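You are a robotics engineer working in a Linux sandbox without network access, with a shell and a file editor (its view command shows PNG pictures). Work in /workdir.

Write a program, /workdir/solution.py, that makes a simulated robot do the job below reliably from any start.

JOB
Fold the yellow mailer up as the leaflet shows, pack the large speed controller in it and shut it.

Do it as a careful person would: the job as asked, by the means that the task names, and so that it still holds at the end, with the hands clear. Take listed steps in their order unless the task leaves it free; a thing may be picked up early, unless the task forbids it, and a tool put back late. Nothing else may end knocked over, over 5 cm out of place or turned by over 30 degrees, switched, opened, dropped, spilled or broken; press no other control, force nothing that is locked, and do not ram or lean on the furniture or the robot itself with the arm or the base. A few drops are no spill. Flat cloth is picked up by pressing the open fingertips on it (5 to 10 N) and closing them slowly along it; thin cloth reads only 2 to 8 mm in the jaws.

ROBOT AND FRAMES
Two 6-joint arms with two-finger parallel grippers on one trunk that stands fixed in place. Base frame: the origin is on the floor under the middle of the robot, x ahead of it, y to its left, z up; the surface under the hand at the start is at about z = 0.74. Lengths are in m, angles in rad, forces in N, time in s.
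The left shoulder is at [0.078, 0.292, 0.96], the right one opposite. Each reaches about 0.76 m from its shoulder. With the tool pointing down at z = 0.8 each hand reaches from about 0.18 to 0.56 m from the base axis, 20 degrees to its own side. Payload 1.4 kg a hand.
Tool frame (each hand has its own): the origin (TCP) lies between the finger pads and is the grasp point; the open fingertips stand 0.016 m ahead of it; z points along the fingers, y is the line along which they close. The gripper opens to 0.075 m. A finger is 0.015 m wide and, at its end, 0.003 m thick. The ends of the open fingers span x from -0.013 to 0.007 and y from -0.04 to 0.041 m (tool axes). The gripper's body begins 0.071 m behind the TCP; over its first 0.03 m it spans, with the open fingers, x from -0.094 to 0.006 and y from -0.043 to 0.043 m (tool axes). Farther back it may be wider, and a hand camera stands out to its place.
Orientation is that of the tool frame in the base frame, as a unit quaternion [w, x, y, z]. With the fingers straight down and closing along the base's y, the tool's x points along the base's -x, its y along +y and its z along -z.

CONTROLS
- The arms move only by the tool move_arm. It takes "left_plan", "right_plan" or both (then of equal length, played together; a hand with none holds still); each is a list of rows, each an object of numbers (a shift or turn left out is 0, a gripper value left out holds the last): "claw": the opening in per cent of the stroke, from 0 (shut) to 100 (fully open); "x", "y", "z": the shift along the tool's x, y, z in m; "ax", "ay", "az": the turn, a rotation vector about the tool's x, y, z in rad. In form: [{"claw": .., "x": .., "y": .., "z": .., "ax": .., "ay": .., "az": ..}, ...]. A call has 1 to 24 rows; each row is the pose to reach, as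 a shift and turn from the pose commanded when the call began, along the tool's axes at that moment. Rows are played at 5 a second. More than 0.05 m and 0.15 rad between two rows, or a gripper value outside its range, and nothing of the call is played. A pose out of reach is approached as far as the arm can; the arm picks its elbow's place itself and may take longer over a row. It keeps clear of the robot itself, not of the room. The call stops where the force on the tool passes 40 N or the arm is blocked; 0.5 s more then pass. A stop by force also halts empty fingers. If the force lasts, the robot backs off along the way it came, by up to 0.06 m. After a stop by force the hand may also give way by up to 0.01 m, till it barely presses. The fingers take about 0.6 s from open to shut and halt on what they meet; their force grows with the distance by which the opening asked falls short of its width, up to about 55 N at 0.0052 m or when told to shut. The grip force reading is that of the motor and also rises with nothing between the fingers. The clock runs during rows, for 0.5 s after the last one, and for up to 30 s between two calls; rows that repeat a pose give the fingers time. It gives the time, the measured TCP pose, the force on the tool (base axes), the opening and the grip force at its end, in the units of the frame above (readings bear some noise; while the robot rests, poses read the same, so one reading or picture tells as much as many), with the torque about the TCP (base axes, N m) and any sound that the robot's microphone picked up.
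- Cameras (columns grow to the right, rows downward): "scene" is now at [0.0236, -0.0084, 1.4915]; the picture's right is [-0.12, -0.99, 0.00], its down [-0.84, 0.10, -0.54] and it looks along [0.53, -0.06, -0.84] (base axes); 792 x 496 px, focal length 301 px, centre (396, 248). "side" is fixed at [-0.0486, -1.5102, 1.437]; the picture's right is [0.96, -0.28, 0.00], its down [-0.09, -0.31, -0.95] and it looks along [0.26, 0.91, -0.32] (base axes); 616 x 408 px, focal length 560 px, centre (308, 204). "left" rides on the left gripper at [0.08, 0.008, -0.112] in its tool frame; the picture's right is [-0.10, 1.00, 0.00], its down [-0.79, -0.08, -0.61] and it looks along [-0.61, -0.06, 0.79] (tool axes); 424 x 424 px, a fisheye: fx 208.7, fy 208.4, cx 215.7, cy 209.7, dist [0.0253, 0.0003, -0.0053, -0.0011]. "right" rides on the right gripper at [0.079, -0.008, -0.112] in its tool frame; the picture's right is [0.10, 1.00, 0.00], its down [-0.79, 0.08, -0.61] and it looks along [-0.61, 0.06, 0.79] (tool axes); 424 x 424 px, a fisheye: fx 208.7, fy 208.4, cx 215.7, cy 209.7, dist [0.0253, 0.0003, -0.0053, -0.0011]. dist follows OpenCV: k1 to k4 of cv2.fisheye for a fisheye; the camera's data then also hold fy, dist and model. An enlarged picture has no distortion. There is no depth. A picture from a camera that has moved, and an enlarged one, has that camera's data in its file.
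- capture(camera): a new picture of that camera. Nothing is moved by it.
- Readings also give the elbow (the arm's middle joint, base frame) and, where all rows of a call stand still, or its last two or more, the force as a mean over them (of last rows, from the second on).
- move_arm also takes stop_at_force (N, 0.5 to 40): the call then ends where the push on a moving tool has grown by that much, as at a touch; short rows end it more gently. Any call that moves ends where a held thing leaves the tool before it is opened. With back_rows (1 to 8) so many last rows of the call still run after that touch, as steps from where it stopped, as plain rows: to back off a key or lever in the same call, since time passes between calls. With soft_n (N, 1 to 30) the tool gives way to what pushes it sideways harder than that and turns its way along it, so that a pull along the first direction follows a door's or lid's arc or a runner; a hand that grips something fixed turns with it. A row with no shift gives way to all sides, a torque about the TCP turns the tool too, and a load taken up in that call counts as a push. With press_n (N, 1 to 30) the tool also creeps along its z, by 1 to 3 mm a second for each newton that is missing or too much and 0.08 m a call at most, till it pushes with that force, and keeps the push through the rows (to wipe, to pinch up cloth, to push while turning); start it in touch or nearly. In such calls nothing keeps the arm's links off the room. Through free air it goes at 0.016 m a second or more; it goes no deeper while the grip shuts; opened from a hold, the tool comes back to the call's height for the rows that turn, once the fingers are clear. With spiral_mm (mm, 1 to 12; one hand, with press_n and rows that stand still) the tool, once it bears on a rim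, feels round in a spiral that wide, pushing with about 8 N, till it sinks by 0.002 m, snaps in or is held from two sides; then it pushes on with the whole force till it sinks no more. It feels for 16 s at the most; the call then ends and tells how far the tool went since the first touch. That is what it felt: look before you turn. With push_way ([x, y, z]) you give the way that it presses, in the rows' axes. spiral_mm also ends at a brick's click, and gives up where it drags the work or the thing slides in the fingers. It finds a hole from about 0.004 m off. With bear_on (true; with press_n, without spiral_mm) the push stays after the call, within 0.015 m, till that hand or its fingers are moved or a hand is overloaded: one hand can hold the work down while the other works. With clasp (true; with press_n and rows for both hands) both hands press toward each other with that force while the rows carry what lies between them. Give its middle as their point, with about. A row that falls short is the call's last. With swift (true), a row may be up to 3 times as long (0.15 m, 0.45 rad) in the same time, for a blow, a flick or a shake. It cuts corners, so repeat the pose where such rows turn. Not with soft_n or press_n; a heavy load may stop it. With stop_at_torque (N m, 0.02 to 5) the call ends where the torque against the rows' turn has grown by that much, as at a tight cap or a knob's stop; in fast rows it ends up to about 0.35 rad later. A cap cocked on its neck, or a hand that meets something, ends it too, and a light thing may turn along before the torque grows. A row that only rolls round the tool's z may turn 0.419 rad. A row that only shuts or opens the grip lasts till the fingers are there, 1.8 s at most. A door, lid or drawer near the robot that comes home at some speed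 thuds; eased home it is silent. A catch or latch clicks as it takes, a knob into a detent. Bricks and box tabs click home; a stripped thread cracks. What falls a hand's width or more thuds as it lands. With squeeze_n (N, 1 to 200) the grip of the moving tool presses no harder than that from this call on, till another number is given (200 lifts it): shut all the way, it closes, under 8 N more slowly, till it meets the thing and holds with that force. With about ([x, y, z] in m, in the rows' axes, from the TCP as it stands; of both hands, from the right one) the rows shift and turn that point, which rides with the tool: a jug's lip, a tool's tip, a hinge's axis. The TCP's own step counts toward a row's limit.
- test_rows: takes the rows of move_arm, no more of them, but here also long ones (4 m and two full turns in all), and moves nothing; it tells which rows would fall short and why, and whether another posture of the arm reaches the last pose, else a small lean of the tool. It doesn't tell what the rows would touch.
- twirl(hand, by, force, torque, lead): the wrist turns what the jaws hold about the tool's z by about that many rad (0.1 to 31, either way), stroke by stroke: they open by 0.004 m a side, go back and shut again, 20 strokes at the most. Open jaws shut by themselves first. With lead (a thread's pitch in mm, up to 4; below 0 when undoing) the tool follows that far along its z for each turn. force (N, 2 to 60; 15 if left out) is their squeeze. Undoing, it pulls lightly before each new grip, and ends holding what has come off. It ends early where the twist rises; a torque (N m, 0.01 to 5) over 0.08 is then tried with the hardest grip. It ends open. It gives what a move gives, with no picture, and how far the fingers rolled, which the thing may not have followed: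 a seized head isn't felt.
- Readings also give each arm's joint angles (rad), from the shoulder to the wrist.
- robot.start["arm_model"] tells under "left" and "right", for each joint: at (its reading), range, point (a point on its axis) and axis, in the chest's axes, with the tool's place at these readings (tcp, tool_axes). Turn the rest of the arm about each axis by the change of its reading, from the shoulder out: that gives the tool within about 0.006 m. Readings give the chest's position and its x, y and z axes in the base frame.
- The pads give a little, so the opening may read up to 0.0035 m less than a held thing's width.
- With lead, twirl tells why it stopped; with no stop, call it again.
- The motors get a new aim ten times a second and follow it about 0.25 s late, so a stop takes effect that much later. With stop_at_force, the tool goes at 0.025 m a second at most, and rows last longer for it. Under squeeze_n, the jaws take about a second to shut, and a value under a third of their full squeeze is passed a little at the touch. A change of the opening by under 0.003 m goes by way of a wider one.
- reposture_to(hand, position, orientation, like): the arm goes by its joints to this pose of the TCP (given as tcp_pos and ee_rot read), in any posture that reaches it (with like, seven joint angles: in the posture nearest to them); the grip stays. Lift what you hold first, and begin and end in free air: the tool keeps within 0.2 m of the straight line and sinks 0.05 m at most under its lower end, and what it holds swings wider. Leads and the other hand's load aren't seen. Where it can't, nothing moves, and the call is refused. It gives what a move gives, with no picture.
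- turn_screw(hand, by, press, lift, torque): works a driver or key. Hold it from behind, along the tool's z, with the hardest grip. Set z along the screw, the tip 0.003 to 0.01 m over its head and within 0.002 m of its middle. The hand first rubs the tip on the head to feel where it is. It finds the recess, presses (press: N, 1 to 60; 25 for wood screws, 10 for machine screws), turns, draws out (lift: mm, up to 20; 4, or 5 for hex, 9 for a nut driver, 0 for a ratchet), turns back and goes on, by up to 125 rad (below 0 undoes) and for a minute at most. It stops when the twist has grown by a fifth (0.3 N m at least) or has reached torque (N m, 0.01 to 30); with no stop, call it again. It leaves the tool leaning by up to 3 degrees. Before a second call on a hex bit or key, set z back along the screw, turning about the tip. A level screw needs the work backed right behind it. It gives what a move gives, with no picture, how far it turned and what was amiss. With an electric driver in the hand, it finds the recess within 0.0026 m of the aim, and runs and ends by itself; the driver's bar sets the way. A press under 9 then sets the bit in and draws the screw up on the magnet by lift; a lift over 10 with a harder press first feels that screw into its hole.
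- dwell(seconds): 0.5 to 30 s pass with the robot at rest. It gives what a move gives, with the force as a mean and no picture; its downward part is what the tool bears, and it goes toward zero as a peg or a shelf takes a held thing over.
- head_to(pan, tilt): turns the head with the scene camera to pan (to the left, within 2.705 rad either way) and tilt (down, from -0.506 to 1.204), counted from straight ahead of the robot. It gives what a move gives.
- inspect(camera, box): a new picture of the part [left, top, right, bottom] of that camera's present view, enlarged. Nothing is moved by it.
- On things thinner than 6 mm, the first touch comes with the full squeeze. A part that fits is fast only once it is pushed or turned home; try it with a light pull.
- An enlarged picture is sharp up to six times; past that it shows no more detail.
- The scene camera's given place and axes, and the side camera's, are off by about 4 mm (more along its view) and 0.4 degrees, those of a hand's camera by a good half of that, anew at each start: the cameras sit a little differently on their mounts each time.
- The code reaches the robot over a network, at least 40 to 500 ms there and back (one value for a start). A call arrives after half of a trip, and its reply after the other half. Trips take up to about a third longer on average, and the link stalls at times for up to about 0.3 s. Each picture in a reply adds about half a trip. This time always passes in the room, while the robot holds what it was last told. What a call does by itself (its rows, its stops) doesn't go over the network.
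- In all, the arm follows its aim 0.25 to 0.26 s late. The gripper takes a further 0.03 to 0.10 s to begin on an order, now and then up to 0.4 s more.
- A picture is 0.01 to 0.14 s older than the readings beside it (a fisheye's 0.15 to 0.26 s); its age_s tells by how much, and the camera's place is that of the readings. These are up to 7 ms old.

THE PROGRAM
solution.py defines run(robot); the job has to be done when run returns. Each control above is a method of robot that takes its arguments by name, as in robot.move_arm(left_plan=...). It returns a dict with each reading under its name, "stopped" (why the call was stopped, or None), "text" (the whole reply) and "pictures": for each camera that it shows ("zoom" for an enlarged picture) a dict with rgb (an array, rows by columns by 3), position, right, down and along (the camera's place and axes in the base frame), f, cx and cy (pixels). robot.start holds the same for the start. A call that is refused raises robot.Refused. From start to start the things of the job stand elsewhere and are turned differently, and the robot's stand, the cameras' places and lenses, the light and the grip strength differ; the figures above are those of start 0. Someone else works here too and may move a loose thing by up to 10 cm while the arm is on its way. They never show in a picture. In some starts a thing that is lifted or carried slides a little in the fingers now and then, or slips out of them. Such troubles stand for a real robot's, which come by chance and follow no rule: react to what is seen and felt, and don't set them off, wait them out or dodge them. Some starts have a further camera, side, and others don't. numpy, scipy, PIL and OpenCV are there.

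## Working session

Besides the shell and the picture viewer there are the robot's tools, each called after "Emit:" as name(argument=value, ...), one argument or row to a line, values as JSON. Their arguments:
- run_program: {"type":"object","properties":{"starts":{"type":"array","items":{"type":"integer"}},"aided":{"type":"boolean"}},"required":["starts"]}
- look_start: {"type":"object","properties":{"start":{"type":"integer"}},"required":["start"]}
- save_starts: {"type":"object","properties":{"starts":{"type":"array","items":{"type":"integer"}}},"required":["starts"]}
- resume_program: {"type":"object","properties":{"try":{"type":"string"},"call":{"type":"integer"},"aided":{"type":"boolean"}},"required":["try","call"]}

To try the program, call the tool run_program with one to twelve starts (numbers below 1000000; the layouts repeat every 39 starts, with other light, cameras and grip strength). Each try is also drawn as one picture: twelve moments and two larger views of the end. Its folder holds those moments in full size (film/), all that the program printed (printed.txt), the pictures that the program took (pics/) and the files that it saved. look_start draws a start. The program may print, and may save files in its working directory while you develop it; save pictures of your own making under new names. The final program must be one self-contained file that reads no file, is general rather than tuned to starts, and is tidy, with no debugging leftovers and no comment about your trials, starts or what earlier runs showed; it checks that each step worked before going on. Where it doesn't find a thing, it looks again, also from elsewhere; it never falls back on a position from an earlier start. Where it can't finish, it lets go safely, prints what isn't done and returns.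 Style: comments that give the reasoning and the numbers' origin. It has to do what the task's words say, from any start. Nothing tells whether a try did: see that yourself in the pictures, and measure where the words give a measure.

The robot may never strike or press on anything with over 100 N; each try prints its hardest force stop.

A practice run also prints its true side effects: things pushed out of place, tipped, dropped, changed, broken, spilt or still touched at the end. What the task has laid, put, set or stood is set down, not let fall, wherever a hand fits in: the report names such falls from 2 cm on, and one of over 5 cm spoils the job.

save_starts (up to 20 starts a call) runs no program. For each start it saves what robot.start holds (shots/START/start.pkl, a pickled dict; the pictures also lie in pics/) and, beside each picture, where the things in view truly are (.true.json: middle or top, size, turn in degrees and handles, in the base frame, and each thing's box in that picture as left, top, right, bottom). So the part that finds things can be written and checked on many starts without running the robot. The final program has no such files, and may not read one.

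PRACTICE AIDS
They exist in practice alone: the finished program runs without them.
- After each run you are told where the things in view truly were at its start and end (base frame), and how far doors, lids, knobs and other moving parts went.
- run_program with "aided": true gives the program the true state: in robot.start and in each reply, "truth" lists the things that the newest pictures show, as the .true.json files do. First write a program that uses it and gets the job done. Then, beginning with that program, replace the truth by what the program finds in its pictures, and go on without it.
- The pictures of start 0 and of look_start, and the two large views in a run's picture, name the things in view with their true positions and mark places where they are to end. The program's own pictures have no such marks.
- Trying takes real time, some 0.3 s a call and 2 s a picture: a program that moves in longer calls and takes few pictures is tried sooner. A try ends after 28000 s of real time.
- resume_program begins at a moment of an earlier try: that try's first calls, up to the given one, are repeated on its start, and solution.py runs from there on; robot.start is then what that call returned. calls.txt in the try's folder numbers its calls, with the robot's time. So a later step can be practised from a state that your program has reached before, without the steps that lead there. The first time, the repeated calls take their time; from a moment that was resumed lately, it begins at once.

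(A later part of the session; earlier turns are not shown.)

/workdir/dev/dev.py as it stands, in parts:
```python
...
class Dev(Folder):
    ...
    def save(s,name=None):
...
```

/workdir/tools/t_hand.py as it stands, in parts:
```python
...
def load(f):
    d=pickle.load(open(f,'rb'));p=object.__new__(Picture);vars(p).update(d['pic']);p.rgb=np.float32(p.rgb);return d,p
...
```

Emit:
run_program(
  starts=[2340,2382,2424,2466,2508,2550,2592,2634,2676,2718,2760,2802],
)

```text
start 2340: the program ran to its end; ended at 1175 s after 487 calls; force stops 0; side effects: none; picture: runs/124_start2340/film.png
truly, at the start (base frame, m): yellow mailer middle [0.349, 0.117, 0.741], turned -29.0 degrees; large speed controller middle [0.391, -0.152, 0.758], turned 13.0 degrees; yellow mailer inside top [0.351, 0.121, 0.743], turned -29.0 degrees; blue lead middle [0.325, -0.465, 0.743]; orange lead middle [0.27, -0.465, 0.743]; blue plug middle [0.322, -0.581, 0.746], turned 180.0 degrees; blue plug middle [0.322, -0.349, 0.746], turned 0.0 degrees; orange plug middle [0.267, -0.581, 0.746], turned 180.0 degrees; red lead middle [0.215, -0.465, 0.743]; orange plug middle [0.267, -0.349, 0.746], turned 0.0 degrees; red plug middle [0.212, -0.579, 0.746], turned 180.0 degrees; red plug middle [0.212, -0.351, 0.746], turned 0.0 degrees; yellow mailer left outer wall middle [0.254, 0.171, 0.741], turned to -0.0 degrees (shut 90.0, open 0.0); yellow mailer left back ear middle [0.298, 0.234, 0.741], turned to 0.0 degrees (shut 90.0, open 0.0); yellow mailer left wall top middle [0.228, 0.186, 0.741], turned to -0.0 degrees (shut 90.0, open 0.0); yellow mailer left inner wall middle [0.202, 0.2, 0.741], turned to -0.0 degrees (shut 90.0, open 0.0)
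truly, at the end (base frame, m): yellow mailer middle [0.386, 0.067, 0.741], turned -83.0 degrees; large speed controller middle [0.398, 0.067, 0.761], turned 8.0 degrees; yellow mailer inside top [0.39, 0.067, 0.743], turned -83.0 degrees; orange plug middle [0.267, -0.349, 0.746], turned 0.0 degrees; blue plug middle [0.322, -0.349, 0.746], turned 0.0 degrees; red plug middle [0.212, -0.351, 0.746], turned 0.0 degrees; orange lead middle [0.27, -0.465, 0.743]; blue lead middle [0.325, -0.465, 0.743]; red lead middle [0.215, -0.465, 0.743]; orange plug middle [0.267, -0.581, 0.746], turned 180.0 degrees; yellow mailer left wall top middle [0.376, 0.147, 0.795], turned to 85.7 degrees (shut 90.0, open 0.0); blue plug middle [0.322, -0.581, 0.746], turned 180.0 degrees; red plug middle [0.212, -0.579, 0.746], turned 180.0 degrees; yellow mailer left front ear middle [0.347, 0.143, 0.767], turned to 89.4 degrees (shut 90.0, open 0.0); yellow mailer left outer wall middle [0.376, 0.15, 0.768], turned to 89.5 degrees (shut 90.0, open 0.0); yellow mailer left inner wall middle [0.377, 0.143, 0.769], turned to 93.5 degrees (shut 90.0, open 0.0)
truly, parts that move: yellow mailer left outer wall turns from 90 (shut) to 0 (open) degrees: -0 at the start, -1.1 to 90.5 on the way, 89.5 at the end; yellow mailer left back ear turns from 90 (shut) to 0 (open) degrees: 0 at the start, -26.1 to 155.9 on the way, 89.4 at the end; yellow mailer left wall top turns from 90 (shut) to 0 (open) degrees: -0 at the start, -2.6 to 99.1 on the way, 85.7 at the end; yellow mailer left inner wall turns from 90 (shut) to 0 (open) degrees: -0 at the start, -0 to 108.7 on the way, 93.5 at the end; yellow mailer left lid wing turns from 90 (shut) to 0 (open) degrees: 0 at the start, 0 to 164.7 on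 the way, 92.9 at the end; yellow mailer tuck flap turns from 90 (shut) to 0 (open) degrees: -0 at the start, -5.1 to 120.6 on the way, 88.4 at the end; yellow mailer lid turns from 90 (shut) to 0 (open) degrees: -0 at the start, -4.4 to 91.2 on the way, 91.1 at the end; yellow mailer right outer wall turns from 90 (shut) to 0 (open) degrees: -0 at the start, -1.5 to 90.6 on the way, 89.5 at the end
The mailer is folded, the speed controller is in it and the lid is shut.

start 2382: the program ran to its end; ended at 1377 s after 521 calls; force stops 0; side effects: none; picture: runs/124_start2382/film.png
truly, at the start (base frame, m): yellow mailer middle [0.339, -0.043, 0.741], turned -18.0 degrees; large speed controller middle [0.458, -0.22, 0.758], turned -89.0 degrees; yellow mailer inside top [0.341, -0.039, 0.743], turned -18.0 degrees; yellow mailer left back ear middle [0.266, 0.061, 0.741], turned to 0.0 degrees (shut 90.0, open 0.0); yellow mailer left outer wall middle [0.235, -0.009, 0.741], turned to -0.0 degrees (shut 90.0, open 0.0); yellow mailer left lid wing middle [0.301, 0.133, 0.741], turned to 0.0 degrees (shut 90.0, open 0.0); yellow mailer left wall top middle [0.206, 0.0, 0.741], turned to -0.0 degrees (shut 90.0, open 0.0); yellow mailer back wall middle [0.363, 0.031, 0.741], turned to -0.0 degrees (shut 90.0, open 0.0); yellow mailer left inner wall middle [0.179, 0.009, 0.741], turned to -0.0 degrees (shut 90.0, open 0.0); yellow mailer lid middle [0.387, 0.104, 0.741], turned to -0.0 degrees (shut 90.0, open 0.0); yellow mailer front wall middle [0.315, -0.117, 0.741], turned to 0.0 degrees (shut 90.0, open 0.0); blue plug middle [0.322, -0.349, 0.746], turned 0.0 degrees; yellow mailer right front ear middle [0.413, -0.148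, 0.741], turned to -0.0 degrees (shut 90.0, open 0.0); orange plug middle [0.267, -0.349, 0.746], turned 0.0 degrees; yellow mailer left front ear middle [0.218, -0.084, 0.741], turned to -0.0 degrees (shut 90.0, open 0.0); red plug middle [0.212, -0.351, 0.746], turned 0.0 degrees
truly, at the end (base frame, m): yellow mailer middle [0.405, 0.068, 0.741], turned -84.0 degrees; large speed controller middle [0.416, 0.066, 0.761], turned -82.0 degrees; yellow mailer inside top [0.409, 0.068, 0.743], turned -84.0 degrees; orange plug middle [0.267, -0.349, 0.746], turned 0.0 degrees; blue plug middle [0.322, -0.349, 0.746], turned 0.0 degrees; red plug middle [0.212, -0.351, 0.746], turned 0.0 degrees; orange lead middle [0.27, -0.465, 0.743]; blue lead middle [0.325, -0.465, 0.743]; red lead middle [0.215, -0.465, 0.743]; orange plug middle [0.267, -0.581, 0.746], turned 180.0 degrees; blue plug middle [0.322, -0.581, 0.746], turned 180.0 degrees; red plug middle [0.212, -0.579, 0.746], turned 180.0 degrees; yellow mailer left wall top middle [0.396, 0.148, 0.795], turned to 85.6 degrees (shut 90.0, open 0.0); yellow mailer left front ear middle [0.367, 0.144, 0.767], turned to 89.4 degrees (shut 90.0, open 0.0); yellow mailer left outer wall middle [0.396, 0.151, 0.768], turned to 89.5 degrees (shut 90.0, open 0.0); yellow mailer left inner wall middle [0.396, 0.144, 0.769], turned to 93.6 degrees (shut 90.0, open 0.0)
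truly, parts that move: yellow mailer left back ear turns from 90 (shut) to 0 (open) degrees: 0 at the start, -26.3 to 153 on the way, 89.4 at the end; yellow mailer left outer wall turns from 90 (shut) to 0 (open) degrees: -0 at the start, -1.5 to 90.5 on the way, 89.5 at the end; yellow mailer left lid wing turns from 90 (shut) to 0 (open) degrees: 0 at the start, 0 to 164.9 on the way, 94.2 at the end; yellow mailer left wall top turns from 90 (shut) to 0 (open) degrees: -0 at the start, -3.1 to 98.6 on the way, 85.6 at the end; yellow mailer back wall turns from 90 (shut) to 0 (open) degrees: -0 at the start, -0 to 147.4 on the way, 91 at the end; yellow mailer left inner wall turns from 90 (shut) to 0 (open) degrees: -0 at the start, -0 to 109.1 on the way, 93.6 at the end; yellow mailer lid turns from 90 (shut) to 0 (open) degrees: -0 at the start, -2.9 to 91.7 on the way, 91.5 at the end; yellow mailer front wall turns from 90 (shut) to 0 (open) degrees: 0 at the start, 0 to 147.4 on the way, 89.5 at the end
The mailer is folded, the speed controller is in it and the lid is shut.

start 2424: the program ran to its end; ended at 1296 s after 510 calls; force stops 0; side effects: none; picture: runs/124_start2424/film.png
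truly, at the start (base frame, m): yellow mailer middle [0.28, 0.083, 0.741], turned -111.0 degrees; large speed controller middle [0.305, -0.219, 0.758], turned -178.0 degrees; yellow mailer inside top [0.283, 0.082, 0.743], turned -111.0 degrees; yellow mailer right inner wall middle [0.22, -0.075, 0.741], turned to -0.0 degrees (shut 90.0, open 0.0); yellow mailer right wall top middle [0.23, -0.048, 0.741], turned to -0.0 degrees (shut 90.0, open 0.0); yellow mailer right outer wall middle [0.241, -0.02, 0.741], turned to -0.0 degrees (shut 90.0, open 0.0); yellow mailer right back ear middle [0.315, -0.04, 0.741], turned to 0.0 degrees (shut 90.0, open 0.0); yellow mailer left outer wall middle [0.319, 0.186, 0.741], turned to -0.0 degrees (shut 90.0, open 0.0); yellow mailer left wall top middle [0.329, 0.214, 0.741], turned to -0.0 degrees (shut 90.0, open 0.0); yellow mailer left front ear middle [0.245, 0.206, 0.741], turned to -0.0 degrees (shut 90.0, open 0.0); yellow mailer right front ear middle [0.172, 0.015, 0.741], turned to -0.0 degrees (shut 90.0, open 0.0); yellow mailer left inner wall middle [0.34, 0.241, 0.741], turned to -0.0 degrees (shut 90.0, open 0.0); yellow mailer left back ear middle [0.388, 0.151, 0.741], turned to 0.0 degrees (shut 90.0, open 0.0); yellow mailer right lid wing middle [0.392, -0.057, 0.741], turned to 0.0 degrees (shut 90.0, open 0.0); yellow mailer front wall middle [0.207, 0.111, 0.741], turned to 0.0 degrees (shut 90.0, open 0.0); yellow mailer back wall middle [0.353, 0.055, 0.741], turned to -0.0 degrees (shut 90.0, open 0.0)
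truly, at the end (base frame, m): yellow mailer middle [0.401, 0.077, 0.741], turned -84.0 degrees; large speed controller middle [0.407, 0.074, 0.761], turned -173.0 degrees; yellow mailer inside top [0.405, 0.077, 0.743], turned -84.0 degrees; orange plug middle [0.267, -0.348, 0.746], turned 0.0 degrees; blue plug middle [0.322, -0.348, 0.746], turned 0.0 degrees; red plug middle [0.212, -0.351, 0.746], turned 0.0 degrees; orange lead middle [0.27, -0.465, 0.743]; blue lead middle [0.325, -0.465, 0.743]; red lead middle [0.215, -0.465, 0.743]; yellow mailer left wall top middle [0.392, 0.156, 0.795], turned to 85.5 degrees (shut 90.0, open 0.0); orange plug middle [0.267, -0.581, 0.746], turned -180.0 degrees; blue plug middle [0.322, -0.581, 0.746], turned -180.0 degrees; red plug middle [0.212, -0.579, 0.746], turned -180.0 degrees; yellow mailer left front ear middle [0.362, 0.153, 0.767], turned to 89.4 degrees (shut 90.0, open 0.0); yellow mailer left outer wall middle [0.391, 0.16, 0.768], turned to 89.5 degrees (shut 90.0, open 0.0); yellow mailer left inner wall middle [0.392, 0.153, 0.769], turned to 93.7 degrees (shut 90.0, open 0.0)
truly, parts that move: yellow mailer right inner wall turns from 90 (shut) to 0 (open) degrees: -0 at the start, -0.1 to 109.2 on the way, 94.4 at the end; yellow mailer right wall top turns from 90 (shut) to 0 (open) degrees: -0 at the start, -3.7 to 98.8 on the way, 84.8 at the end; yellow mailer right outer wall turns from 90 (shut) to 0 (open) degrees: -0 at the start, -1.7 to 90.5 on the way, 89.5 at the end; yellow mailer right back ear turns from 90 (shut) to 0 (open) degrees: 0 at the start, -30.7 to 155.6 on the way, 89.4 at the end; yellow mailer left outer wall turns from 90 (shut) to 0 (open) degrees: -0 at the start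, -1.5 to 90.5 on the way, 89.5 at the end; yellow mailer left wall top turns from 90 (shut) to 0 (open) degrees: -0 at the start, -3.1 to 99.1 on the way, 85.5 at the end; yellow mailer left front ear turns from 90 (shut) to 0 (open) degrees: -0 at the start, -27.3 to 151.1 on the way, 89.4 at the end; yellow mailer right front ear turns from 90 (shut) to 0 (open) degrees: -0 at the start, -27.3 to 150.8 on the way, 89.4 at the end
The mailer is folded, the speed controller is in it and the lid is shut.

start 2466: the program ran to its end; ended at 1204 s after 499 calls; force stops 0; side effects: none; picture: runs/124_start2466/film.png
truly, at the start (base frame, m): yellow mailer middle [0.369, 0.153, 0.741], turned -103.0 degrees; large speed controller middle [0.403, -0.091, 0.758], turned 120.0 degrees; yellow mailer inside top [0.373, 0.152, 0.743], turned -103.0 degrees; orange plug middle [0.367, -0.481, 0.746], turned -180.0 degrees; blue plug middle [0.422, -0.481, 0.746], turned -180.0 degrees; red plug middle [0.312, -0.479, 0.746], turned -180.0 degrees; yellow mailer front wall middle [0.293, 0.171, 0.741], turned to 0.0 degrees (shut 90.0, open 0.0); yellow mailer left front ear middle [0.318, 0.27, 0.741], turned to -0.0 degrees (shut 90.0, open 0.0); yellow mailer left outer wall middle [0.394, 0.26, 0.741], turned to -0.0 degrees (shut 90.0, open 0.0); orange lead middle [0.37, -0.365, 0.743]; red lead middle [0.315, -0.365, 0.743]; blue lead middle [0.425, -0.365, 0.743]; yellow mailer left wall top middle [0.401, 0.289, 0.741], turned to -0.0 degrees (shut 90.0, open 0.0); yellow mailer back wall middle [0.445, 0.135, 0.741], turned to -0.0 degrees (shut 90.0, open 0.0); yellow mailer left back ear middle [0.467, 0.234, 0.741], turned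 to 0.0 degrees (shut 90.0, open 0.0); yellow mailer left inner wall middle [0.408, 0.317, 0.741], turned to -0.0 degrees (shut 90.0, open 0.0)
truly, at the end (base frame, m): yellow mailer middle [0.402, 0.075, 0.741], turned -84.0 degrees; large speed controller middle [0.411, 0.071, 0.761], turned 101.0 degrees; yellow mailer inside top [0.406, 0.075, 0.743], turned -84.0 degrees; red lead middle [0.315, -0.365, 0.743]; orange lead middle [0.37, -0.365, 0.743]; red plug middle [0.312, -0.479, 0.746], turned -180.0 degrees; red plug middle [0.312, -0.251, 0.746], turned 0.0 degrees; orange plug middle [0.367, -0.481, 0.746], turned -180.0 degrees; blue lead middle [0.425, -0.365, 0.743]; orange plug middle [0.367, -0.248, 0.746], turned 0.0 degrees; blue plug middle [0.422, -0.481, 0.746], turned -180.0 degrees; blue plug middle [0.422, -0.248, 0.746], turned 0.0 degrees; yellow mailer left wall top middle [0.393, 0.155, 0.795], turned to 86.2 degrees (shut 90.0, open 0.0); yellow mailer left front ear middle [0.364, 0.152, 0.767], turned to 89.4 degrees (shut 90.0, open 0.0); yellow mailer left outer wall middle [0.393, 0.158, 0.768], turned to 89.5 degrees (shut 90.0, open 0.0); yellow mailer left inner wall middle [0.394, 0.151, 0.769], turned to 93.0 degrees (shut 90.0, open 0.0)
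truly, parts that move: yellow mailer front wall turns from 90 (shut) to 0 (open) degrees: 0 at the start, 0 to 148.9 on the way, 89 at the end; yellow mailer left front ear turns from 90 (shut) to 0 (open) degrees: -0 at the start, -36.7 to 150.8 on the way, 89.4 at the end; yellow mailer left outer wall turns from 90 (shut) to 0 (open) degrees: -0 at the start, -1.2 to 90.5 on the way, 89.5 at the end; yellow mailer left wall top turns from 90 (shut) to 0 (open) degrees: -0 at the start, -2.9 to 99.2 on the way, 86.2 at the end; yellow mailer back wall turns from 90 (shut) to 0 (open) degrees: -0 at the start, -0 to 152.4 on the way, 91.4 at the end; yellow mailer left back ear turns from 90 (shut) to 0 (open) degrees: 0 at the start, -43 to 155.8 on the way, 89.4 at the end; yellow mailer left inner wall turns from 90 (shut) to 0 (open) degrees: -0 at the start, -0.1 to 99.3 on the way, 93 at the end; yellow mailer lid turns from 90 (shut) to 0 (open) degrees: -0 at the start, -4 to 91.3 on the way, 91.1 at the end
The mailer is folded, the speed controller is in it and the lid is shut.

start 2508: the program ran to its end; ended at 1311 s after 518 calls; force stops 1, the hardest at 40 N; side effects: none; picture: runs/124_start2508/film.png
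truly, at the start (base frame, m): yellow mailer middle [0.383, 0.339, 0.741], turned -114.0 degrees; large speed controller middle [0.47, -0.037, 0.758], turned -162.0 degrees; yellow mailer inside top [0.387, 0.338, 0.743], turned -114.0 degrees; orange lead middle [0.32, -0.315, 0.743]; red lead middle [0.265, -0.315, 0.743]; blue lead middle [0.375, -0.315, 0.743]; orange plug middle [0.317, -0.431, 0.746], turned 180.0 degrees; red plug middle [0.262, -0.429, 0.746], turned 180.0 degrees; blue plug middle [0.372, -0.431, 0.746], turned 180.0 degrees; orange plug middle [0.317, -0.199, 0.746], turned 0.0 degrees; red plug middle [0.262, -0.201, 0.746], turned 0.0 degrees; blue plug middle [0.372, -0.199, 0.746], turned 0.0 degrees; yellow mailer front wall middle [0.312, 0.371, 0.741], turned to 0.0 degrees (shut 90.0, open 0.0); yellow mailer right front ear middle [0.272, 0.277, 0.741], turned to -0.0 degrees (shut 90.0, open 0.0); yellow mailer left front ear middle [0.355, 0.464, 0.741], turned to -0.0 degrees (shut 90.0, open 0.0); yellow mailer right outer wall middle [0.338, 0.239, 0.741], turned to -0.0 degrees (shut 90.0, open 0.0)
truly, at the end (base frame, m): yellow mailer middle [0.399, 0.089, 0.741], turned -83.0 degrees; large speed controller middle [0.402, 0.087, 0.761], turned -174.0 degrees; yellow mailer inside top [0.403, 0.09, 0.743], turned -83.0 degrees; red plug middle [0.262, -0.429, 0.746], turned 180.0 degrees; orange plug middle [0.317, -0.431, 0.746], turned 180.0 degrees; red lead middle [0.265, -0.315, 0.743]; orange lead middle [0.32, -0.315, 0.743]; blue plug middle [0.372, -0.431, 0.746], turned 180.0 degrees; blue lead middle [0.375, -0.315, 0.743]; red plug middle [0.262, -0.201, 0.746], turned 0.0 degrees; yellow mailer left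 wall top middle [0.39, 0.169, 0.795], turned to 85.6 degrees (shut 90.0, open 0.0); orange plug middle [0.317, -0.199, 0.746], turned 0.0 degrees; yellow mailer left front ear middle [0.36, 0.166, 0.767], turned to 89.4 degrees (shut 90.0, open 0.0); blue plug middle [0.372, -0.199, 0.746], turned 0.0 degrees; yellow mailer left outer wall middle [0.389, 0.172, 0.768], turned to 89.5 degrees (shut 90.0, open 0.0); yellow mailer left inner wall middle [0.39, 0.165, 0.769], turned to 93.6 degrees (shut 90.0, open 0.0)
truly, parts that move: yellow mailer front wall turns from 90 (shut) to 0 (open) degrees: 0 at the start, 0 to 147.2 on the way, 89.1 at the end; yellow mailer right front ear turns from 90 (shut) to 0 (open) degrees: -0 at the start, -29.2 to 149.7 on the way, 89.4 at the end; yellow mailer left front ear turns from 90 (shut) to 0 (open) degrees: -0 at the start, -29.2 to 152.6 on the way, 89.4 at the end; yellow mailer right outer wall turns from 90 (shut) to 0 (open) degrees: -0 at the start, -1.6 to 90.5 on the way, 89.5 at the end; yellow mailer left outer wall turns from 90 (shut) to 0 (open) degrees: -0 at the start, -1.4 to 90.5 on the way, 89.5 at the end; yellow mailer right wall top turns from 90 (shut) to 0 (open) degrees: -0 at the start, -3.9 to 98.1 on the way, 85.4 at the end; yellow mailer right back ear turns from 90 (shut) to 0 (open) degrees: 0 at the start, -52 to 153.9 on the way, 89.4 at the end; yellow mailer back wall turns from 90 (shut) to 0 (open) degrees: -0 at the start, -0 to 155 on the way, 91.4 at the end
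The mailer is folded, the speed controller is in it and the lid is shut.

start 2550: the program ran to its end; ended at 1212 s after 485 calls; force stops 0; side effects: none; picture: runs/124_start2550/film.png
truly, at the start (base frame, m): yellow mailer middle [0.321, 0.086, 0.741], turned -85.0 degrees; large speed controller middle [0.522, -0.055, 0.758], turned 83.0 degrees; yellow mailer inside top [0.325, 0.086, 0.743], turned -85.0 degrees; yellow mailer left back ear middle [0.388, 0.195, 0.741], turned to 0.0 degrees (shut 90.0, open 0.0); yellow mailer right inner wall middle [0.337, -0.082, 0.741], turned to -0.0 degrees (shut 90.0, open 0.0); yellow mailer right wall top middle [0.334, -0.053, 0.741], turned to -0.0 degrees (shut 90.0, open 0.0); yellow mailer left outer wall middle [0.311, 0.195, 0.741], turned to -0.0 degrees (shut 90.0, open 0.0); yellow mailer left wall top middle [0.308, 0.225, 0.741], turned to -0.0 degrees (shut 90.0, open 0.0); yellow mailer right outer wall middle [0.331, -0.024, 0.741], turned to -0.0 degrees (shut 90.0, open 0.0); yellow mailer left lid wing middle [0.467, 0.191, 0.741], turned to 0.0 degrees (shut 90.0, open 0.0); yellow mailer left inner wall middle [0.306, 0.254, 0.741], turned to -0.0 degrees (shut 90.0, open 0.0); yellow mailer back wall middle [0.399, 0.093, 0.741], turned to -0.0 degrees (shut 90.0, open 0.0); yellow mailer right front ear middle [0.254, -0.023, 0.741], turned to -0.0 degrees (shut 90.0, open 0.0); yellow mailer lid middle [0.475, 0.1, 0.741], turned to -0.0 degrees (shut 90.0, open 0.0); yellow mailer right back ear middle [0.407, -0.009, 0.741], turned to 0.0 degrees (shut 90.0, open 0.0); yellow mailer left front ear middle [0.235, 0.181, 0.741], turned to -0.0 degrees (shut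 90.0, open 0.0)
truly, at the end (base frame, m): yellow mailer middle [0.395, 0.065, 0.741], turned -85.0 degrees; large speed controller middle [0.41, 0.064, 0.761], turned 5.0 degrees; yellow mailer inside top [0.399, 0.065, 0.743], turned -85.0 degrees; red lead middle [0.265, -0.415, 0.743]; orange lead middle [0.32, -0.415, 0.743]; red plug middle [0.262, -0.301, 0.746], turned 0.0 degrees; orange plug middle [0.317, -0.298, 0.746], turned 0.0 degrees; blue lead middle [0.375, -0.415, 0.743]; blue plug middle [0.372, -0.298, 0.746], turned 0.0 degrees; red plug middle [0.262, -0.529, 0.746], turned -180.0 degrees; orange plug middle [0.317, -0.531, 0.746], turned -180.0 degrees; blue plug middle [0.372, -0.531, 0.746], turned -180.0 degrees; yellow mailer left wall top middle [0.387, 0.144, 0.795], turned to 86.5 degrees (shut 90.0, open 0.0); yellow mailer left front ear middle [0.358, 0.142, 0.767], turned to 89.4 degrees (shut 90.0, open 0.0); yellow mailer left outer wall middle [0.387, 0.148, 0.768], turned to 89.5 degrees (shut 90.0, open 0.0); yellow mailer left inner wall middle [0.388, 0.141, 0.769], turned to 92.7 degrees (shut 90.0, open 0.0)
truly, parts that move: yellow mailer left back ear turns from 90 (shut) to 0 (open) degrees: 0 at the start, -13.8 to 155 on the way, 89.4 at the end; yellow mailer right inner wall turns from 90 (shut) to 0 (open) degrees: -0 at the start, -0 to 109.3 on the way, 93.7 at the end; yellow mailer right wall top turns from 90 (shut) to 0 (open) degrees: -0 at the start, -3.2 to 97.5 on the way, 85.5 at the end; yellow mailer left outer wall turns from 90 (shut) to 0 (open) degrees: -0 at the start, -1.3 to 90.5 on the way, 89.5 at the end; yellow mailer left wall top turns from 90 (shut) to 0 (open) degrees: -0 at the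 start, -2.9 to 98.5 on the way, 86.5 at the end; yellow mailer right outer wall turns from 90 (shut) to 0 (open) degrees: -0 at the start, -1.3 to 90.6 on the way, 89.5 at the end; yellow mailer left lid wing turns from 90 (shut) to 0 (open) degrees: 0 at the start, 0 to 165.6 on the way, 94.9 at the end; yellow mailer left inner wall turns from 90 (shut) to 0 (open) degrees: -0 at the start, -0 to 109.1 on the way, 92.7 at the end
The mailer is folded, the speed controller is in it and the lid is shut.

start 2592: the program ran to its end; ended at 1259 s after 486 calls; force stops 0; side effects: none; picture: runs/124_start2592/film.png
truly, at the start (base frame, m): yellow mailer middle [0.345, 0.229, 0.741], turned -25.0 degrees; large speed controller middle [0.305, -0.109, 0.758], turned 91.0 degrees; yellow mailer inside top [0.347, 0.232, 0.743], turned -25.0 degrees; yellow mailer left back ear middle [0.285, 0.341, 0.741], turned to 0.0 degrees (shut 90.0, open 0.0); yellow mailer left lid wing middle [0.328, 0.408, 0.741], turned to 0.0 degrees (shut 90.0, open 0.0); yellow mailer left outer wall middle [0.245, 0.275, 0.741], turned to -0.0 degrees (shut 90.0, open 0.0); yellow mailer back wall middle [0.378, 0.3, 0.741], turned to -0.0 degrees (shut 90.0, open 0.0); yellow mailer left wall top middle [0.218, 0.288, 0.741], turned to -0.0 degrees (shut 90.0, open 0.0); yellow mailer lid middle [0.41, 0.369, 0.741], turned to -0.0 degrees (shut 90.0, open 0.0); yellow mailer left inner wall middle [0.192, 0.3, 0.741], turned to -0.0 degrees (shut 90.0, open 0.0); orange plug middle [0.267, -0.199, 0.746], turned 0.0 degrees; blue plug middle [0.322, -0.199, 0.746], turned 0.0 degrees; red plug middle [0.212, -0.201, 0.746], turned 0.0 degrees; yellow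 mailer front wall middle [0.312, 0.158, 0.741], turned to 0.0 degrees (shut 90.0, open 0.0); yellow mailer right front ear middle [0.405, 0.116, 0.741], turned to -0.0 degrees (shut 90.0, open 0.0); yellow mailer tuck flap middle [0.441, 0.435, 0.741], turned to -0.0 degrees (shut 90.0, open 0.0)
truly, at the end (base frame, m): yellow mailer middle [0.398, 0.081, 0.741], turned -82.0 degrees; large speed controller middle [0.406, 0.08, 0.761], turned 7.0 degrees; yellow mailer inside top [0.402, 0.082, 0.743], turned -82.0 degrees; orange plug middle [0.267, -0.431, 0.746], turned 180.0 degrees; orange lead middle [0.27, -0.315, 0.743]; blue plug middle [0.322, -0.431, 0.746], turned 180.0 degrees; red plug middle [0.212, -0.429, 0.746], turned 180.0 degrees; red lead middle [0.215, -0.315, 0.743]; blue lead middle [0.325, -0.315, 0.743]; orange plug middle [0.267, -0.199, 0.746], turned 0.0 degrees; blue plug middle [0.322, -0.199, 0.746], turned 0.0 degrees; red plug middle [0.212, -0.201, 0.746], turned 0.0 degrees; yellow mailer left wall top middle [0.386, 0.161, 0.795], turned to 85.6 degrees (shut 90.0, open 0.0); yellow mailer left front ear middle [0.357, 0.156, 0.767], turned to 89.4 degrees (shut 90.0, open 0.0); yellow mailer left outer wall middle [0.386, 0.164, 0.768], turned to 89.5 degrees (shut 90.0, open 0.0); yellow mailer left inner wall middle [0.387, 0.157, 0.769], turned to 93.6 degrees (shut 90.0, open 0.0)
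truly, parts that move: yellow mailer left back ear turns from 90 (shut) to 0 (open) degrees: 0 at the start, -28.3 to 155.1 on the way, 89.4 at the end; yellow mailer left lid wing turns from 90 (shut) to 0 (open) degrees: 0 at the start, 0 to 166.5 on the way, 94.5 at the end; yellow mailer left outer wall turns from 90 (shut) to 0 (open) degrees: -0 at the start, -1.5 to 90.5 on the way, 89.5 at the end; yellow mailer back wall turns from 90 (shut) to 0 (open) degrees: -0 at the start, -0 to 148.5 on the way, 91.4 at the end; yellow mailer left wall top turns from 90 (shut) to 0 (open) degrees: -0 at the start, -3 to 98.2 on the way, 85.6 at the end; yellow mailer lid turns from 90 (shut) to 0 (open) degrees: -0 at the start, -4.3 to 91.2 on the way, 90.9 at the end; yellow mailer left inner wall turns from 90 (shut) to 0 (open) degrees: -0 at the start, -0 to 108.4 on the way, 93.6 at the end; yellow mailer front wall turns from 90 (shut) to 0 (open) degrees: 0 at the start, 0 to 147.1 on the way, 88.9 at the end
The mailer is folded, the speed controller is in it and the lid is shut.

start 2634: the program ran to its end; ended at 1282 s after 543 calls; force stops 0; side effects: none; picture: runs/124_start2634/film.png
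truly, at the start (base frame, m): yellow mailer middle [0.463, 0.128, 0.741], turned -42.0 degrees; large speed controller middle [0.537, -0.059, 0.758], turned -162.0 degrees; yellow mailer inside top [0.465, 0.131, 0.743], turned -42.0 degrees; orange lead middle [0.37, -0.465, 0.743]; red lead middle [0.315, -0.465, 0.743]; blue lead middle [0.425, -0.465, 0.743]; orange plug middle [0.367, -0.581, 0.746], turned -180.0 degrees; orange plug middle [0.367, -0.348, 0.746], turned 0.0 degrees; red plug middle [0.312, -0.579, 0.746], turned -180.0 degrees; red plug middle [0.312, -0.351, 0.746], turned 0.0 degrees; blue plug middle [0.422, -0.581, 0.746], turned -180.0 degrees; blue plug middle [0.422, -0.348, 0.746], turned 0.0 degrees; yellow mailer left inner wall middle [0.337, 0.241, 0.741], turned to -0.0 degrees (shut 90.0, open 0.0); yellow mailer left wall top middle [0.359, 0.222, 0.741], turned to -0.0 degrees (shut 90.0, open 0.0); yellow mailer left outer wall middle [0.381, 0.202, 0.741], turned to -0.0 degrees (shut 90.0, open 0.0); yellow mailer left front ear middle [0.335, 0.139, 0.741], turned to -0.0 degrees (shut 90.0, open 0.0)
truly, at the end (base frame, m): yellow mailer middle [0.391, 0.071, 0.741], turned -83.0 degrees; large speed controller middle [0.397, 0.072, 0.761], turned -172.0 degrees; yellow mailer inside top [0.395, 0.072, 0.743], turned -83.0 degrees; red plug middle [0.312, -0.351, 0.746], turned 0.0 degrees; orange plug middle [0.367, -0.348, 0.746], turned 0.0 degrees; red lead middle [0.315, -0.465, 0.743]; orange lead middle [0.37, -0.465, 0.743]; blue plug middle [0.422, -0.348, 0.746], turned 0.0 degrees; blue lead middle [0.425, -0.465, 0.743]; red plug middle [0.312, -0.579, 0.746], turned -180.0 degrees; yellow mailer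 left wall top middle [0.38, 0.151, 0.795], turned to 85.5 degrees (shut 90.0, open 0.0); orange plug middle [0.367, -0.581, 0.746], turned -180.0 degrees; yellow mailer left front ear middle [0.351, 0.147, 0.767], turned to 89.4 degrees (shut 90.0, open 0.0); yellow mailer left outer wall middle [0.38, 0.154, 0.768], turned to 89.5 degrees (shut 90.0, open 0.0); yellow mailer left inner wall middle [0.381, 0.147, 0.769], turned to 93.6 degrees (shut 90.0, open 0.0); yellow mailer left lid wing middle [0.382, 0.141, 0.773], turned to 94.4 degrees (shut 90.0, open 0.0)
truly, parts that move: yellow mailer left inner wall turns from 90 (shut) to 0 (open) degrees: -0 at the start, -0 to 108.9 on the way, 93.6 at the end; yellow mailer left wall top turns from 90 (shut) to 0 (open) degrees: -0 at the start, -3.1 to 99.1 on the way, 85.5 at the end; yellow mailer left outer wall turns from 90 (shut) to 0 (open) degrees: -0 at the start, -1.5 to 90.5 on the way, 89.5 at the end; yellow mailer left front ear turns from 90 (shut) to 0 (open) degrees: -0 at the start, -27.9 to 152.5 on the way, 89.4 at the end; yellow mailer left back ear turns from 90 (shut) to 0 (open) degrees: 0 at the start, -25.6 to 154.4 on the way, 89.4 at the end; yellow mailer left lid wing turns from 90 (shut) to 0 (open) degrees: 0 at the start, 0 to 165.3 on the way, 94.4 at the end; yellow mailer back wall turns from 90 (shut) to 0 (open) degrees: -0 at the start, -0 to 147.2 on the way, 91.4 at the end; yellow mailer front wall turns from 90 (shut) to 0 (open) degrees: 0 at the start, 0 to 146.8 on the way, 89.1 at the end
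The mailer is folded, the speed controller is in it and the lid is shut.

start 2676: the program ran to its end; ended at 1250 s after 554 calls; force stops 0; side effects: none; picture: runs/124_start2676/film.png
truly, at the start (base frame, m): yellow mailer middle [0.271, 0.124, 0.741], turned -72.0 degrees; large speed controller middle [0.338, -0.135, 0.758], turned -155.0 degrees; yellow mailer inside top [0.275, 0.125, 0.743], turned -72.0 degrees; yellow mailer right inner wall middle [0.324, -0.036, 0.741], turned to -0.0 degrees (shut 90.0, open 0.0); yellow mailer right wall top middle [0.315, -0.009, 0.741], turned to -0.0 degrees (shut 90.0, open 0.0); yellow mailer left back ear middle [0.311, 0.245, 0.741], turned to 0.0 degrees (shut 90.0, open 0.0); yellow mailer back wall middle [0.345, 0.149, 0.741], turned to -0.0 degrees (shut 90.0, open 0.0); yellow mailer right front ear middle [0.231, 0.003, 0.741], turned to -0.0 degrees (shut 90.0, open 0.0); yellow mailer right outer wall middle [0.306, 0.02, 0.741], turned to -0.0 degrees (shut 90.0, open 0.0); yellow mailer left lid wing middle [0.39, 0.259, 0.741], turned to 0.0 degrees (shut 90.0, open 0.0); yellow mailer lid middle [0.418, 0.173, 0.741], turned to -0.0 degrees (shut 90.0, open 0.0); yellow mailer left outer wall middle [0.236, 0.228, 0.741], turned to -0.0 degrees (shut 90.0, open 0.0); yellow mailer left wall top middle [0.227, 0.257, 0.741], turned to -0.0 degrees (shut 90.0, open 0.0); yellow mailer right back ear middle [0.376, 0.051, 0.741], turned to 0.0 degrees (shut 90.0, open 0.0); yellow mailer left inner wall middle [0.218, 0.284, 0.741], turned to -0.0 degrees (shut 90.0, open 0.0); yellow mailer tuck flap middle [0.487, 0.196, 0.741], turned to -0.0 degrees (shut 90.0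, open 0.0)
truly, at the end (base frame, m): yellow mailer middle [0.448, 0.196, 0.741], turned -92.0 degrees; large speed controller middle [0.568, -0.159, 0.758], turned -169.0 degrees; yellow mailer inside top [0.452, 0.196, 0.743], turned -92.0 degrees; yellow mailer left wall top middle [0.45, 0.276, 0.795], turned to 85.3 degrees (shut 90.0, open 0.0); yellow mailer right wall top middle [0.446, 0.116, 0.795], turned to 86.1 degrees (shut 90.0, open 0.0); yellow mailer left lid wing middle [0.488, 0.266, 0.846], turned to 94.4 degrees (shut 90.0, open 0.0); yellow mailer right lid wing middle [0.484, 0.124, 0.846], turned to 94.2 degrees (shut 90.0, open 0.0); yellow mailer left outer wall middle [0.451, 0.28, 0.768], turned to 89.5 degrees (shut 90.0, open 0.0); yellow mailer right outer wall middle [0.446, 0.113, 0.768], turned to 89.4 degrees (shut 90.0, open 0.0); yellow mailer right front ear middle [0.417, 0.117, 0.766], turned to 89.4 degrees (shut 90.0, open 0.0); yellow mailer left front ear middle [0.421, 0.277, 0.766], turned to 89.4 degrees (shut 90.0, open 0.0); yellow mailer left inner wall middle [0.45, 0.272, 0.769], turned to 93.9 degrees (shut 90.0, open 0.0); yellow mailer right inner wall middle [0.446, 0.12, 0.769], turned to 93.1 degrees (shut 90.0, open 0.0); yellow mailer left back ear middle [0.481, 0.275, 0.768], turned to 89.4 degrees (shut 90.0, open 0.0); yellow mailer right back ear middle [0.477, 0.115, 0.768], turned to 89.4 degrees (shut 90.0, open 0.0); yellow mailer lid middle [0.505, 0.195, 0.844], turned to 1.0 degrees (shut 90.0, open 0.0)
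truly, parts that move: yellow mailer right inner wall turns from 90 (shut) to 0 (open) degrees: -0 at the start, -0.4 to 108.3 on the way, 93.1 at the end; yellow mailer right wall top turns from 90 (shut) to 0 (open) degrees: -0 at the start, -3.6 to 98.6 on the way, 86.1 at the end; yellow mailer left back ear turns from 90 (shut) to 0 (open) degrees: 0 at the start, -44.3 to 156.5 on the way, 89.4 at the end; yellow mailer back wall turns from 90 (shut) to 0 (open) degrees: -0 at the start, -0 to 152.7 on the way, 86.5 at the end; yellow mailer right front ear turns from 90 (shut) to 0 (open) degrees: -0 at the start, -27.7 to 150.2 on the way, 89.4 at the end; yellow mailer right outer wall turns from 90 (shut) to 0 (open) degrees: -0 at the start, -1.5 to 90.5 on the way, 89.4 at the end; yellow mailer left lid wing turns from 90 (shut) to 0 (open) degrees: 0 at the start, 0 to 165.4 on the way, 94.4 at the end; yellow mailer lid turns from 90 (shut) to 0 (open) degrees: -0 at the start, -3.4 to 7.9 on the way, 1 at the end
The mailer is not packed and shut: could not pack the speed controller: the right hand cannot reach [0.433, 0.195, 0.818].

start 2718: the program ran to its end; ended at 1126 s after 462 calls; force stops 0; side effects: none; picture: runs/124_start2718/film.png
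truly, at the start (base frame, m): yellow mailer middle [0.368, 0.196, 0.741], turned -56.0 degrees; large speed controller middle [0.555, 0.081, 0.758], turned 168.0 degrees; yellow mailer inside top [0.371, 0.198, 0.743], turned -56.0 degrees; yellow mailer left inner wall middle [0.274, 0.336, 0.741], turned to -0.0 degrees (shut 90.0, open 0.0); yellow mailer left wall top middle [0.29, 0.312, 0.741], turned to -0.0 degrees (shut 90.0, open 0.0); red lead middle [0.315, -0.315, 0.743]; red plug middle [0.312, -0.429, 0.746], turned 180.0 degrees; yellow mailer left outer wall middle [0.307, 0.287, 0.741], turned to -0.0 degrees (shut 90.0, open 0.0); orange plug middle [0.367, -0.431, 0.746], turned 180.0 degrees; orange lead middle [0.37, -0.315, 0.743]; yellow mailer left back ear middle [0.375, 0.323, 0.741], turned to 0.0 degrees (shut 90.0, open 0.0); yellow mailer left front ear middle [0.247, 0.238, 0.741], turned to -0.0 degrees (shut 90.0, open 0.0); blue plug middle [0.422, -0.431, 0.746], turned 180.0 degrees; blue lead middle [0.425, -0.315, 0.743]; yellow mailer left lid wing middle [0.447, 0.357, 0.741], turned to 0.0 degrees (shut 90.0, open 0.0); red plug middle [0.312, -0.201, 0.746], turned 0.0 degrees
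truly, at the end (base frame, m): yellow mailer middle [0.394, 0.085, 0.741], turned -83.0 degrees; large speed controller middle [0.399, 0.085, 0.761], turned -172.0 degrees; yellow mailer inside top [0.398, 0.086, 0.743], turned -83.0 degrees; red plug middle [0.312, -0.429, 0.746], turned 180.0 degrees; red lead middle [0.315, -0.315, 0.743]; orange plug middle [0.367, -0.431, 0.746], turned 180.0 degrees; orange lead middle [0.37, -0.315, 0.743]; blue plug middle [0.422, -0.431, 0.746], turned 180.0 degrees; blue lead middle [0.425, -0.315, 0.743]; red plug middle [0.312, -0.201, 0.746], turned 0.0 degrees; yellow mailer left wall top middle [0.384, 0.165, 0.795], turned to 85.6 degrees (shut 90.0, open 0.0); orange plug middle [0.367, -0.199, 0.746], turned 0.0 degrees; yellow mailer left front ear middle [0.354, 0.161, 0.768], turned to 89.4 degrees (shut 90.0, open 0.0); yellow mailer left outer wall middle [0.383, 0.168, 0.768], turned to 89.5 degrees (shut 90.0, open 0.0); yellow mailer left inner wall middle [0.384, 0.161, 0.769], turned to 93.6 degrees (shut 90.0, open 0.0); yellow mailer left lid wing middle [0.385, 0.155, 0.773], turned to 94.5 degrees (shut 90.0, open 0.0)
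truly, parts that move: yellow mailer left inner wall turns from 90 (shut) to 0 (open) degrees: -0 at the start, -0.1 to 107.6 on the way, 93.6 at the end; yellow mailer left wall top turns from 90 (shut) to 0 (open) degrees: -0 at the start, -2.9 to 98.6 on the way, 85.6 at the end; yellow mailer left outer wall turns from 90 (shut) to 0 (open) degrees: -0 at the start, -1.4 to 90.5 on the way, 89.5 at the end; yellow mailer left back ear turns from 90 (shut) to 0 (open) degrees: 0 at the start, -40.6 to 153.3 on the way, 89.4 at the end; yellow mailer left front ear turns from 90 (shut) to 0 (open) degrees: -0 at the start, -31 to 151.5 on the way, 89.4 at the end; yellow mailer left lid wing turns from 90 (shut) to 0 (open) degrees: 0 at the start, 0 to 165.2 on the way, 94.5 at the end; yellow mailer back wall turns from 90 (shut) to 0 (open) degrees: -0 at the start, -0 to 151.8 on the way, 91.4 at the end; yellow mailer right back ear turns from 90 (shut) to 0 (open) degrees: 0 at the start, -40.6 to 151.7 on the way, 89.4 at the end
The mailer is folded, the speed controller is in it and the lid is shut.

start 2760: the program ran to its end; ended at 1259 s after 517 calls; force stops 0; side effects: none; picture: runs/124_start2760/film.png
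truly, at the start (base frame, m): yellow mailer middle [0.368, 0.076, 0.741], turned -41.0 degrees; large speed controller middle [0.337, -0.236, 0.758], turned 120.0 degrees; yellow mailer inside top [0.371, 0.079, 0.743], turned -41.0 degrees; yellow mailer left back ear middle [0.341, 0.201, 0.741], turned to 0.0 degrees (shut 90.0, open 0.0); yellow mailer back wall middle [0.419, 0.136, 0.741], turned to -0.0 degrees (shut 90.0, open 0.0); yellow mailer left outer wall middle [0.285, 0.148, 0.741], turned to -0.0 degrees (shut 90.0, open 0.0); yellow mailer left lid wing middle [0.4, 0.253, 0.741], turned to 0.0 degrees (shut 90.0, open 0.0); yellow mailer left wall top middle [0.262, 0.167, 0.741], turned to -0.0 degrees (shut 90.0, open 0.0); yellow mailer lid middle [0.469, 0.194, 0.741], turned to -0.0 degrees (shut 90.0, open 0.0); yellow mailer left inner wall middle [0.24, 0.186, 0.741], turned to -0.0 degrees (shut 90.0, open 0.0); yellow mailer left front ear middle [0.241, 0.085, 0.741], turned to -0.0 degrees (shut 90.0, open 0.0); yellow mailer front wall middle [0.318, 0.017, 0.741], turned to 0.0 degrees (shut 90.0, open 0.0); yellow mailer right back ear middle [0.496, 0.068, 0.741], turned to 0.0 degrees (shut 90.0, open 0.0); yellow mailer tuck flap middle [0.516, 0.249, 0.741], turned to -0.0 degrees (shut 90.0, open 0.0); yellow mailer right lid wing middle [0.539, 0.135, 0.741], turned to 0.0 degrees (shut 90.0, open 0.0); yellow mailer right outer wall middle [0.452, 0.005, 0.741], turned to -0.0 degrees (shut 90.0, open 0.0)
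truly, at the end (base frame, m): yellow mailer middle [0.401, 0.064, 0.741], turned -84.0 degrees; large speed controller middle [0.408, 0.065, 0.761], turned 96.0 degrees; yellow mailer inside top [0.405, 0.065, 0.743], turned -84.0 degrees; orange plug middle [0.267, -0.348, 0.746], turned 0.0 degrees; blue plug middle [0.322, -0.348, 0.746], turned 0.0 degrees; red plug middle [0.212, -0.351, 0.746], turned 0.0 degrees; orange lead middle [0.27, -0.465, 0.743]; blue lead middle [0.325, -0.465, 0.743]; red lead middle [0.215, -0.465, 0.743]; orange plug middle [0.267, -0.581, 0.746], turned -180.0 degrees; blue plug middle [0.322, -0.581, 0.746], turned -180.0 degrees; red plug middle [0.212, -0.579, 0.746], turned -180.0 degrees; yellow mailer left wall top middle [0.393, 0.144, 0.795], turned to 85.6 degrees (shut 90.0, open 0.0); yellow mailer left front ear middle [0.363, 0.141, 0.767], turned to 89.4 degrees (shut 90.0, open 0.0); yellow mailer left outer wall middle [0.392, 0.147, 0.768], turned to 89.5 degrees (shut 90.0, open 0.0); yellow mailer left inner wall middle [0.393, 0.14, 0.769], turned to 93.6 degrees (shut 90.0, open 0.0)
truly, parts that move: yellow mailer left back ear turns from 90 (shut) to 0 (open) degrees: 0 at the start, -27.9 to 155 on the way, 89.4 at the end; yellow mailer back wall turns from 90 (shut) to 0 (open) degrees: -0 at the start, -0 to 148.4 on the way, 91.4 at the end; yellow mailer left outer wall turns from 90 (shut) to 0 (open) degrees: -0 at the start, -1.5 to 90.5 on the way, 89.5 at the end; yellow mailer left lid wing turns from 90 (shut) to 0 (open) degrees: 0 at the start, 0 to 165.9 on the way, 93.8 at the end; yellow mailer left wall top turns from 90 (shut) to 0 (open) degrees: -0 at the start, -3.2 to 98.7 on the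 way, 85.6 at the end; yellow mailer lid turns from 90 (shut) to 0 (open) degrees: -0 at the start, -4.4 to 91.2 on the way, 91.1 at the end; yellow mailer left inner wall turns from 90 (shut) to 0 (open) degrees: -0 at the start, -0 to 108.8 on the way, 93.6 at the end; yellow mailer left front ear turns from 90 (shut) to 0 (open) degrees: -0 at the start, -30.6 to 150.6 on the way, 89.4 at the end
The mailer is folded, the speed controller is in it and the lid is shut.

start 2802: the program ran to its end; ended at 1201 s after 478 calls; force stops 0; side effects: none; picture: runs/124_start2802/film.png
truly, at the start (base frame, m): yellow mailer middle [0.408, -0.014, 0.741], turned -22.0 degrees; large speed controller middle [0.487, -0.231, 0.758], turned 156.0 degrees; yellow mailer inside top [0.41, -0.01, 0.743], turned -22.0 degrees; blue plug middle [0.372, -0.299, 0.746], turned 0.0 degrees; orange plug middle [0.317, -0.299, 0.746], turned 0.0 degrees; yellow mailer front wall middle [0.38, -0.086, 0.741], turned to 0.0 degrees (shut 90.0, open 0.0); yellow mailer right front ear middle [0.475, -0.123, 0.741], turned to -0.0 degrees (shut 90.0, open 0.0); red plug middle [0.262, -0.301, 0.746], turned 0.0 degrees; yellow mailer left front ear middle [0.285, -0.047, 0.741], turned to -0.0 degrees (shut 90.0, open 0.0); yellow mailer right outer wall middle [0.511, -0.055, 0.741], turned to -0.0 degrees (shut 90.0, open 0.0); yellow mailer right wall top middle [0.538, -0.066, 0.741], turned to -0.0 degrees (shut 90.0, open 0.0); blue lead middle [0.375, -0.415, 0.743]; orange lead middle [0.32, -0.415, 0.743]; yellow mailer right inner wall middle [0.565, -0.076, 0.741], turned to -0.0 degrees (shut 90.0, open 0.0); yellow mailer left outer wall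 middle [0.306, 0.027, 0.741], turned to -0.0 degrees (shut 90.0, open 0.0); red lead middle [0.265, -0.415, 0.743]
truly, at the end (base frame, m): yellow mailer middle [0.408, 0.073, 0.741], turned -86.0 degrees; large speed controller middle [0.412, 0.072, 0.761], turned -175.0 degrees; yellow mailer inside top [0.412, 0.074, 0.743], turned -86.0 degrees; red lead middle [0.265, -0.415, 0.743]; orange lead middle [0.32, -0.415, 0.743]; red plug middle [0.262, -0.301, 0.746], turned 0.0 degrees; orange plug middle [0.317, -0.299, 0.746], turned 0.0 degrees; blue lead middle [0.375, -0.415, 0.743]; blue plug middle [0.372, -0.299, 0.746], turned 0.0 degrees; red plug middle [0.262, -0.529, 0.746], turned 180.0 degrees; orange plug middle [0.317, -0.531, 0.746], turned 180.0 degrees; blue plug middle [0.372, -0.531, 0.746], turned 180.0 degrees; yellow mailer left wall top middle [0.403, 0.153, 0.795], turned to 85.4 degrees (shut 90.0, open 0.0); yellow mailer left front ear middle [0.374, 0.151, 0.767], turned to 89.4 degrees (shut 90.0, open 0.0); yellow mailer left outer wall middle [0.403, 0.157, 0.768], turned to 89.5 degrees (shut 90.0, open 0.0); yellow mailer left inner wall middle [0.403, 0.15, 0.769], turned to 93.8 degrees (shut 90.0, open 0.0)
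truly, parts that move: yellow mailer front wall turns from 90 (shut) to 0 (open) degrees: 0 at the start, 0 to 141.8 on the way, 89 at the end; yellow mailer right front ear turns from 90 (shut) to 0 (open) degrees: -0 at the start, -14.8 to 151.2 on the way, 89.4 at the end; yellow mailer left front ear turns from 90 (shut) to 0 (open) degrees: -0 at the start, -14.8 to 149.3 on the way, 89.4 at the end; yellow mailer right outer wall turns from 90 (shut) to 0 (open) degrees: -0 at the start, -1.2 to 90.6 on the way, 89.5 at the end; yellow mailer right wall top turns from 90 (shut) to 0 (open) degrees: -0 at the start, -3.2 to 97.8 on the way, 85.2 at the end; yellow mailer right inner wall turns from 90 (shut) to 0 (open) degrees: -0 at the start, -0.4 to 110.9 on the way, 94 at the end; yellow mailer left outer wall turns from 90 (shut) to 0 (open) degrees: -0 at the start, -1.2 to 90.5 on the way, 89.5 at the end; yellow mailer left lid wing turns from 90 (shut) to 0 (open) degrees: 0 at the start, 0 to 165.2 on the way, 94 at the end
The mailer is folded, the speed controller is in it and the lid is shut.
```

```bash
cd /workdir && python3 - <<'E'
from PIL import Image,ImageDraw
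import glob,json,numpy as np
d='runs/124_start2676/'
fs=sorted(glob.glob(d+'pics/*_zoom.png'))
calls=[l.split() for l in open(d+'calls.txt') if 'inspect' in l]
print(len(fs),len(calls))
sel=list(zip(fs,calls))[-24:]
out=Image.new('RGB',(6*240,4*150))
for i,(f,c) in enumerate(sel):
    j=json.load(open(f[:-3]+'json'));im=Image.open(f).convert('RGB');W,H=im.size
    r=np.array(j['along'])+np.array(j['right'])*(W/2-j['cx'])/j['f']+np.array(j['down'])*(H/2-j['cy'])/j['f'];p=np.array(j['position']);p=p+r*(.74-p[2])/r[2]
    im.thumbnail((240,150));ImageDraw.Draw(im).text((2,2),f"{c[0]} {f.split('/')[-1][:3]} {p[0]:.2f},{p[1]:.2f}",fill=(0,255,255));out.paste(im,((i%6)*240,(i//6)*150))
out.save('view/a.png')
E
```

```text
67 67
```

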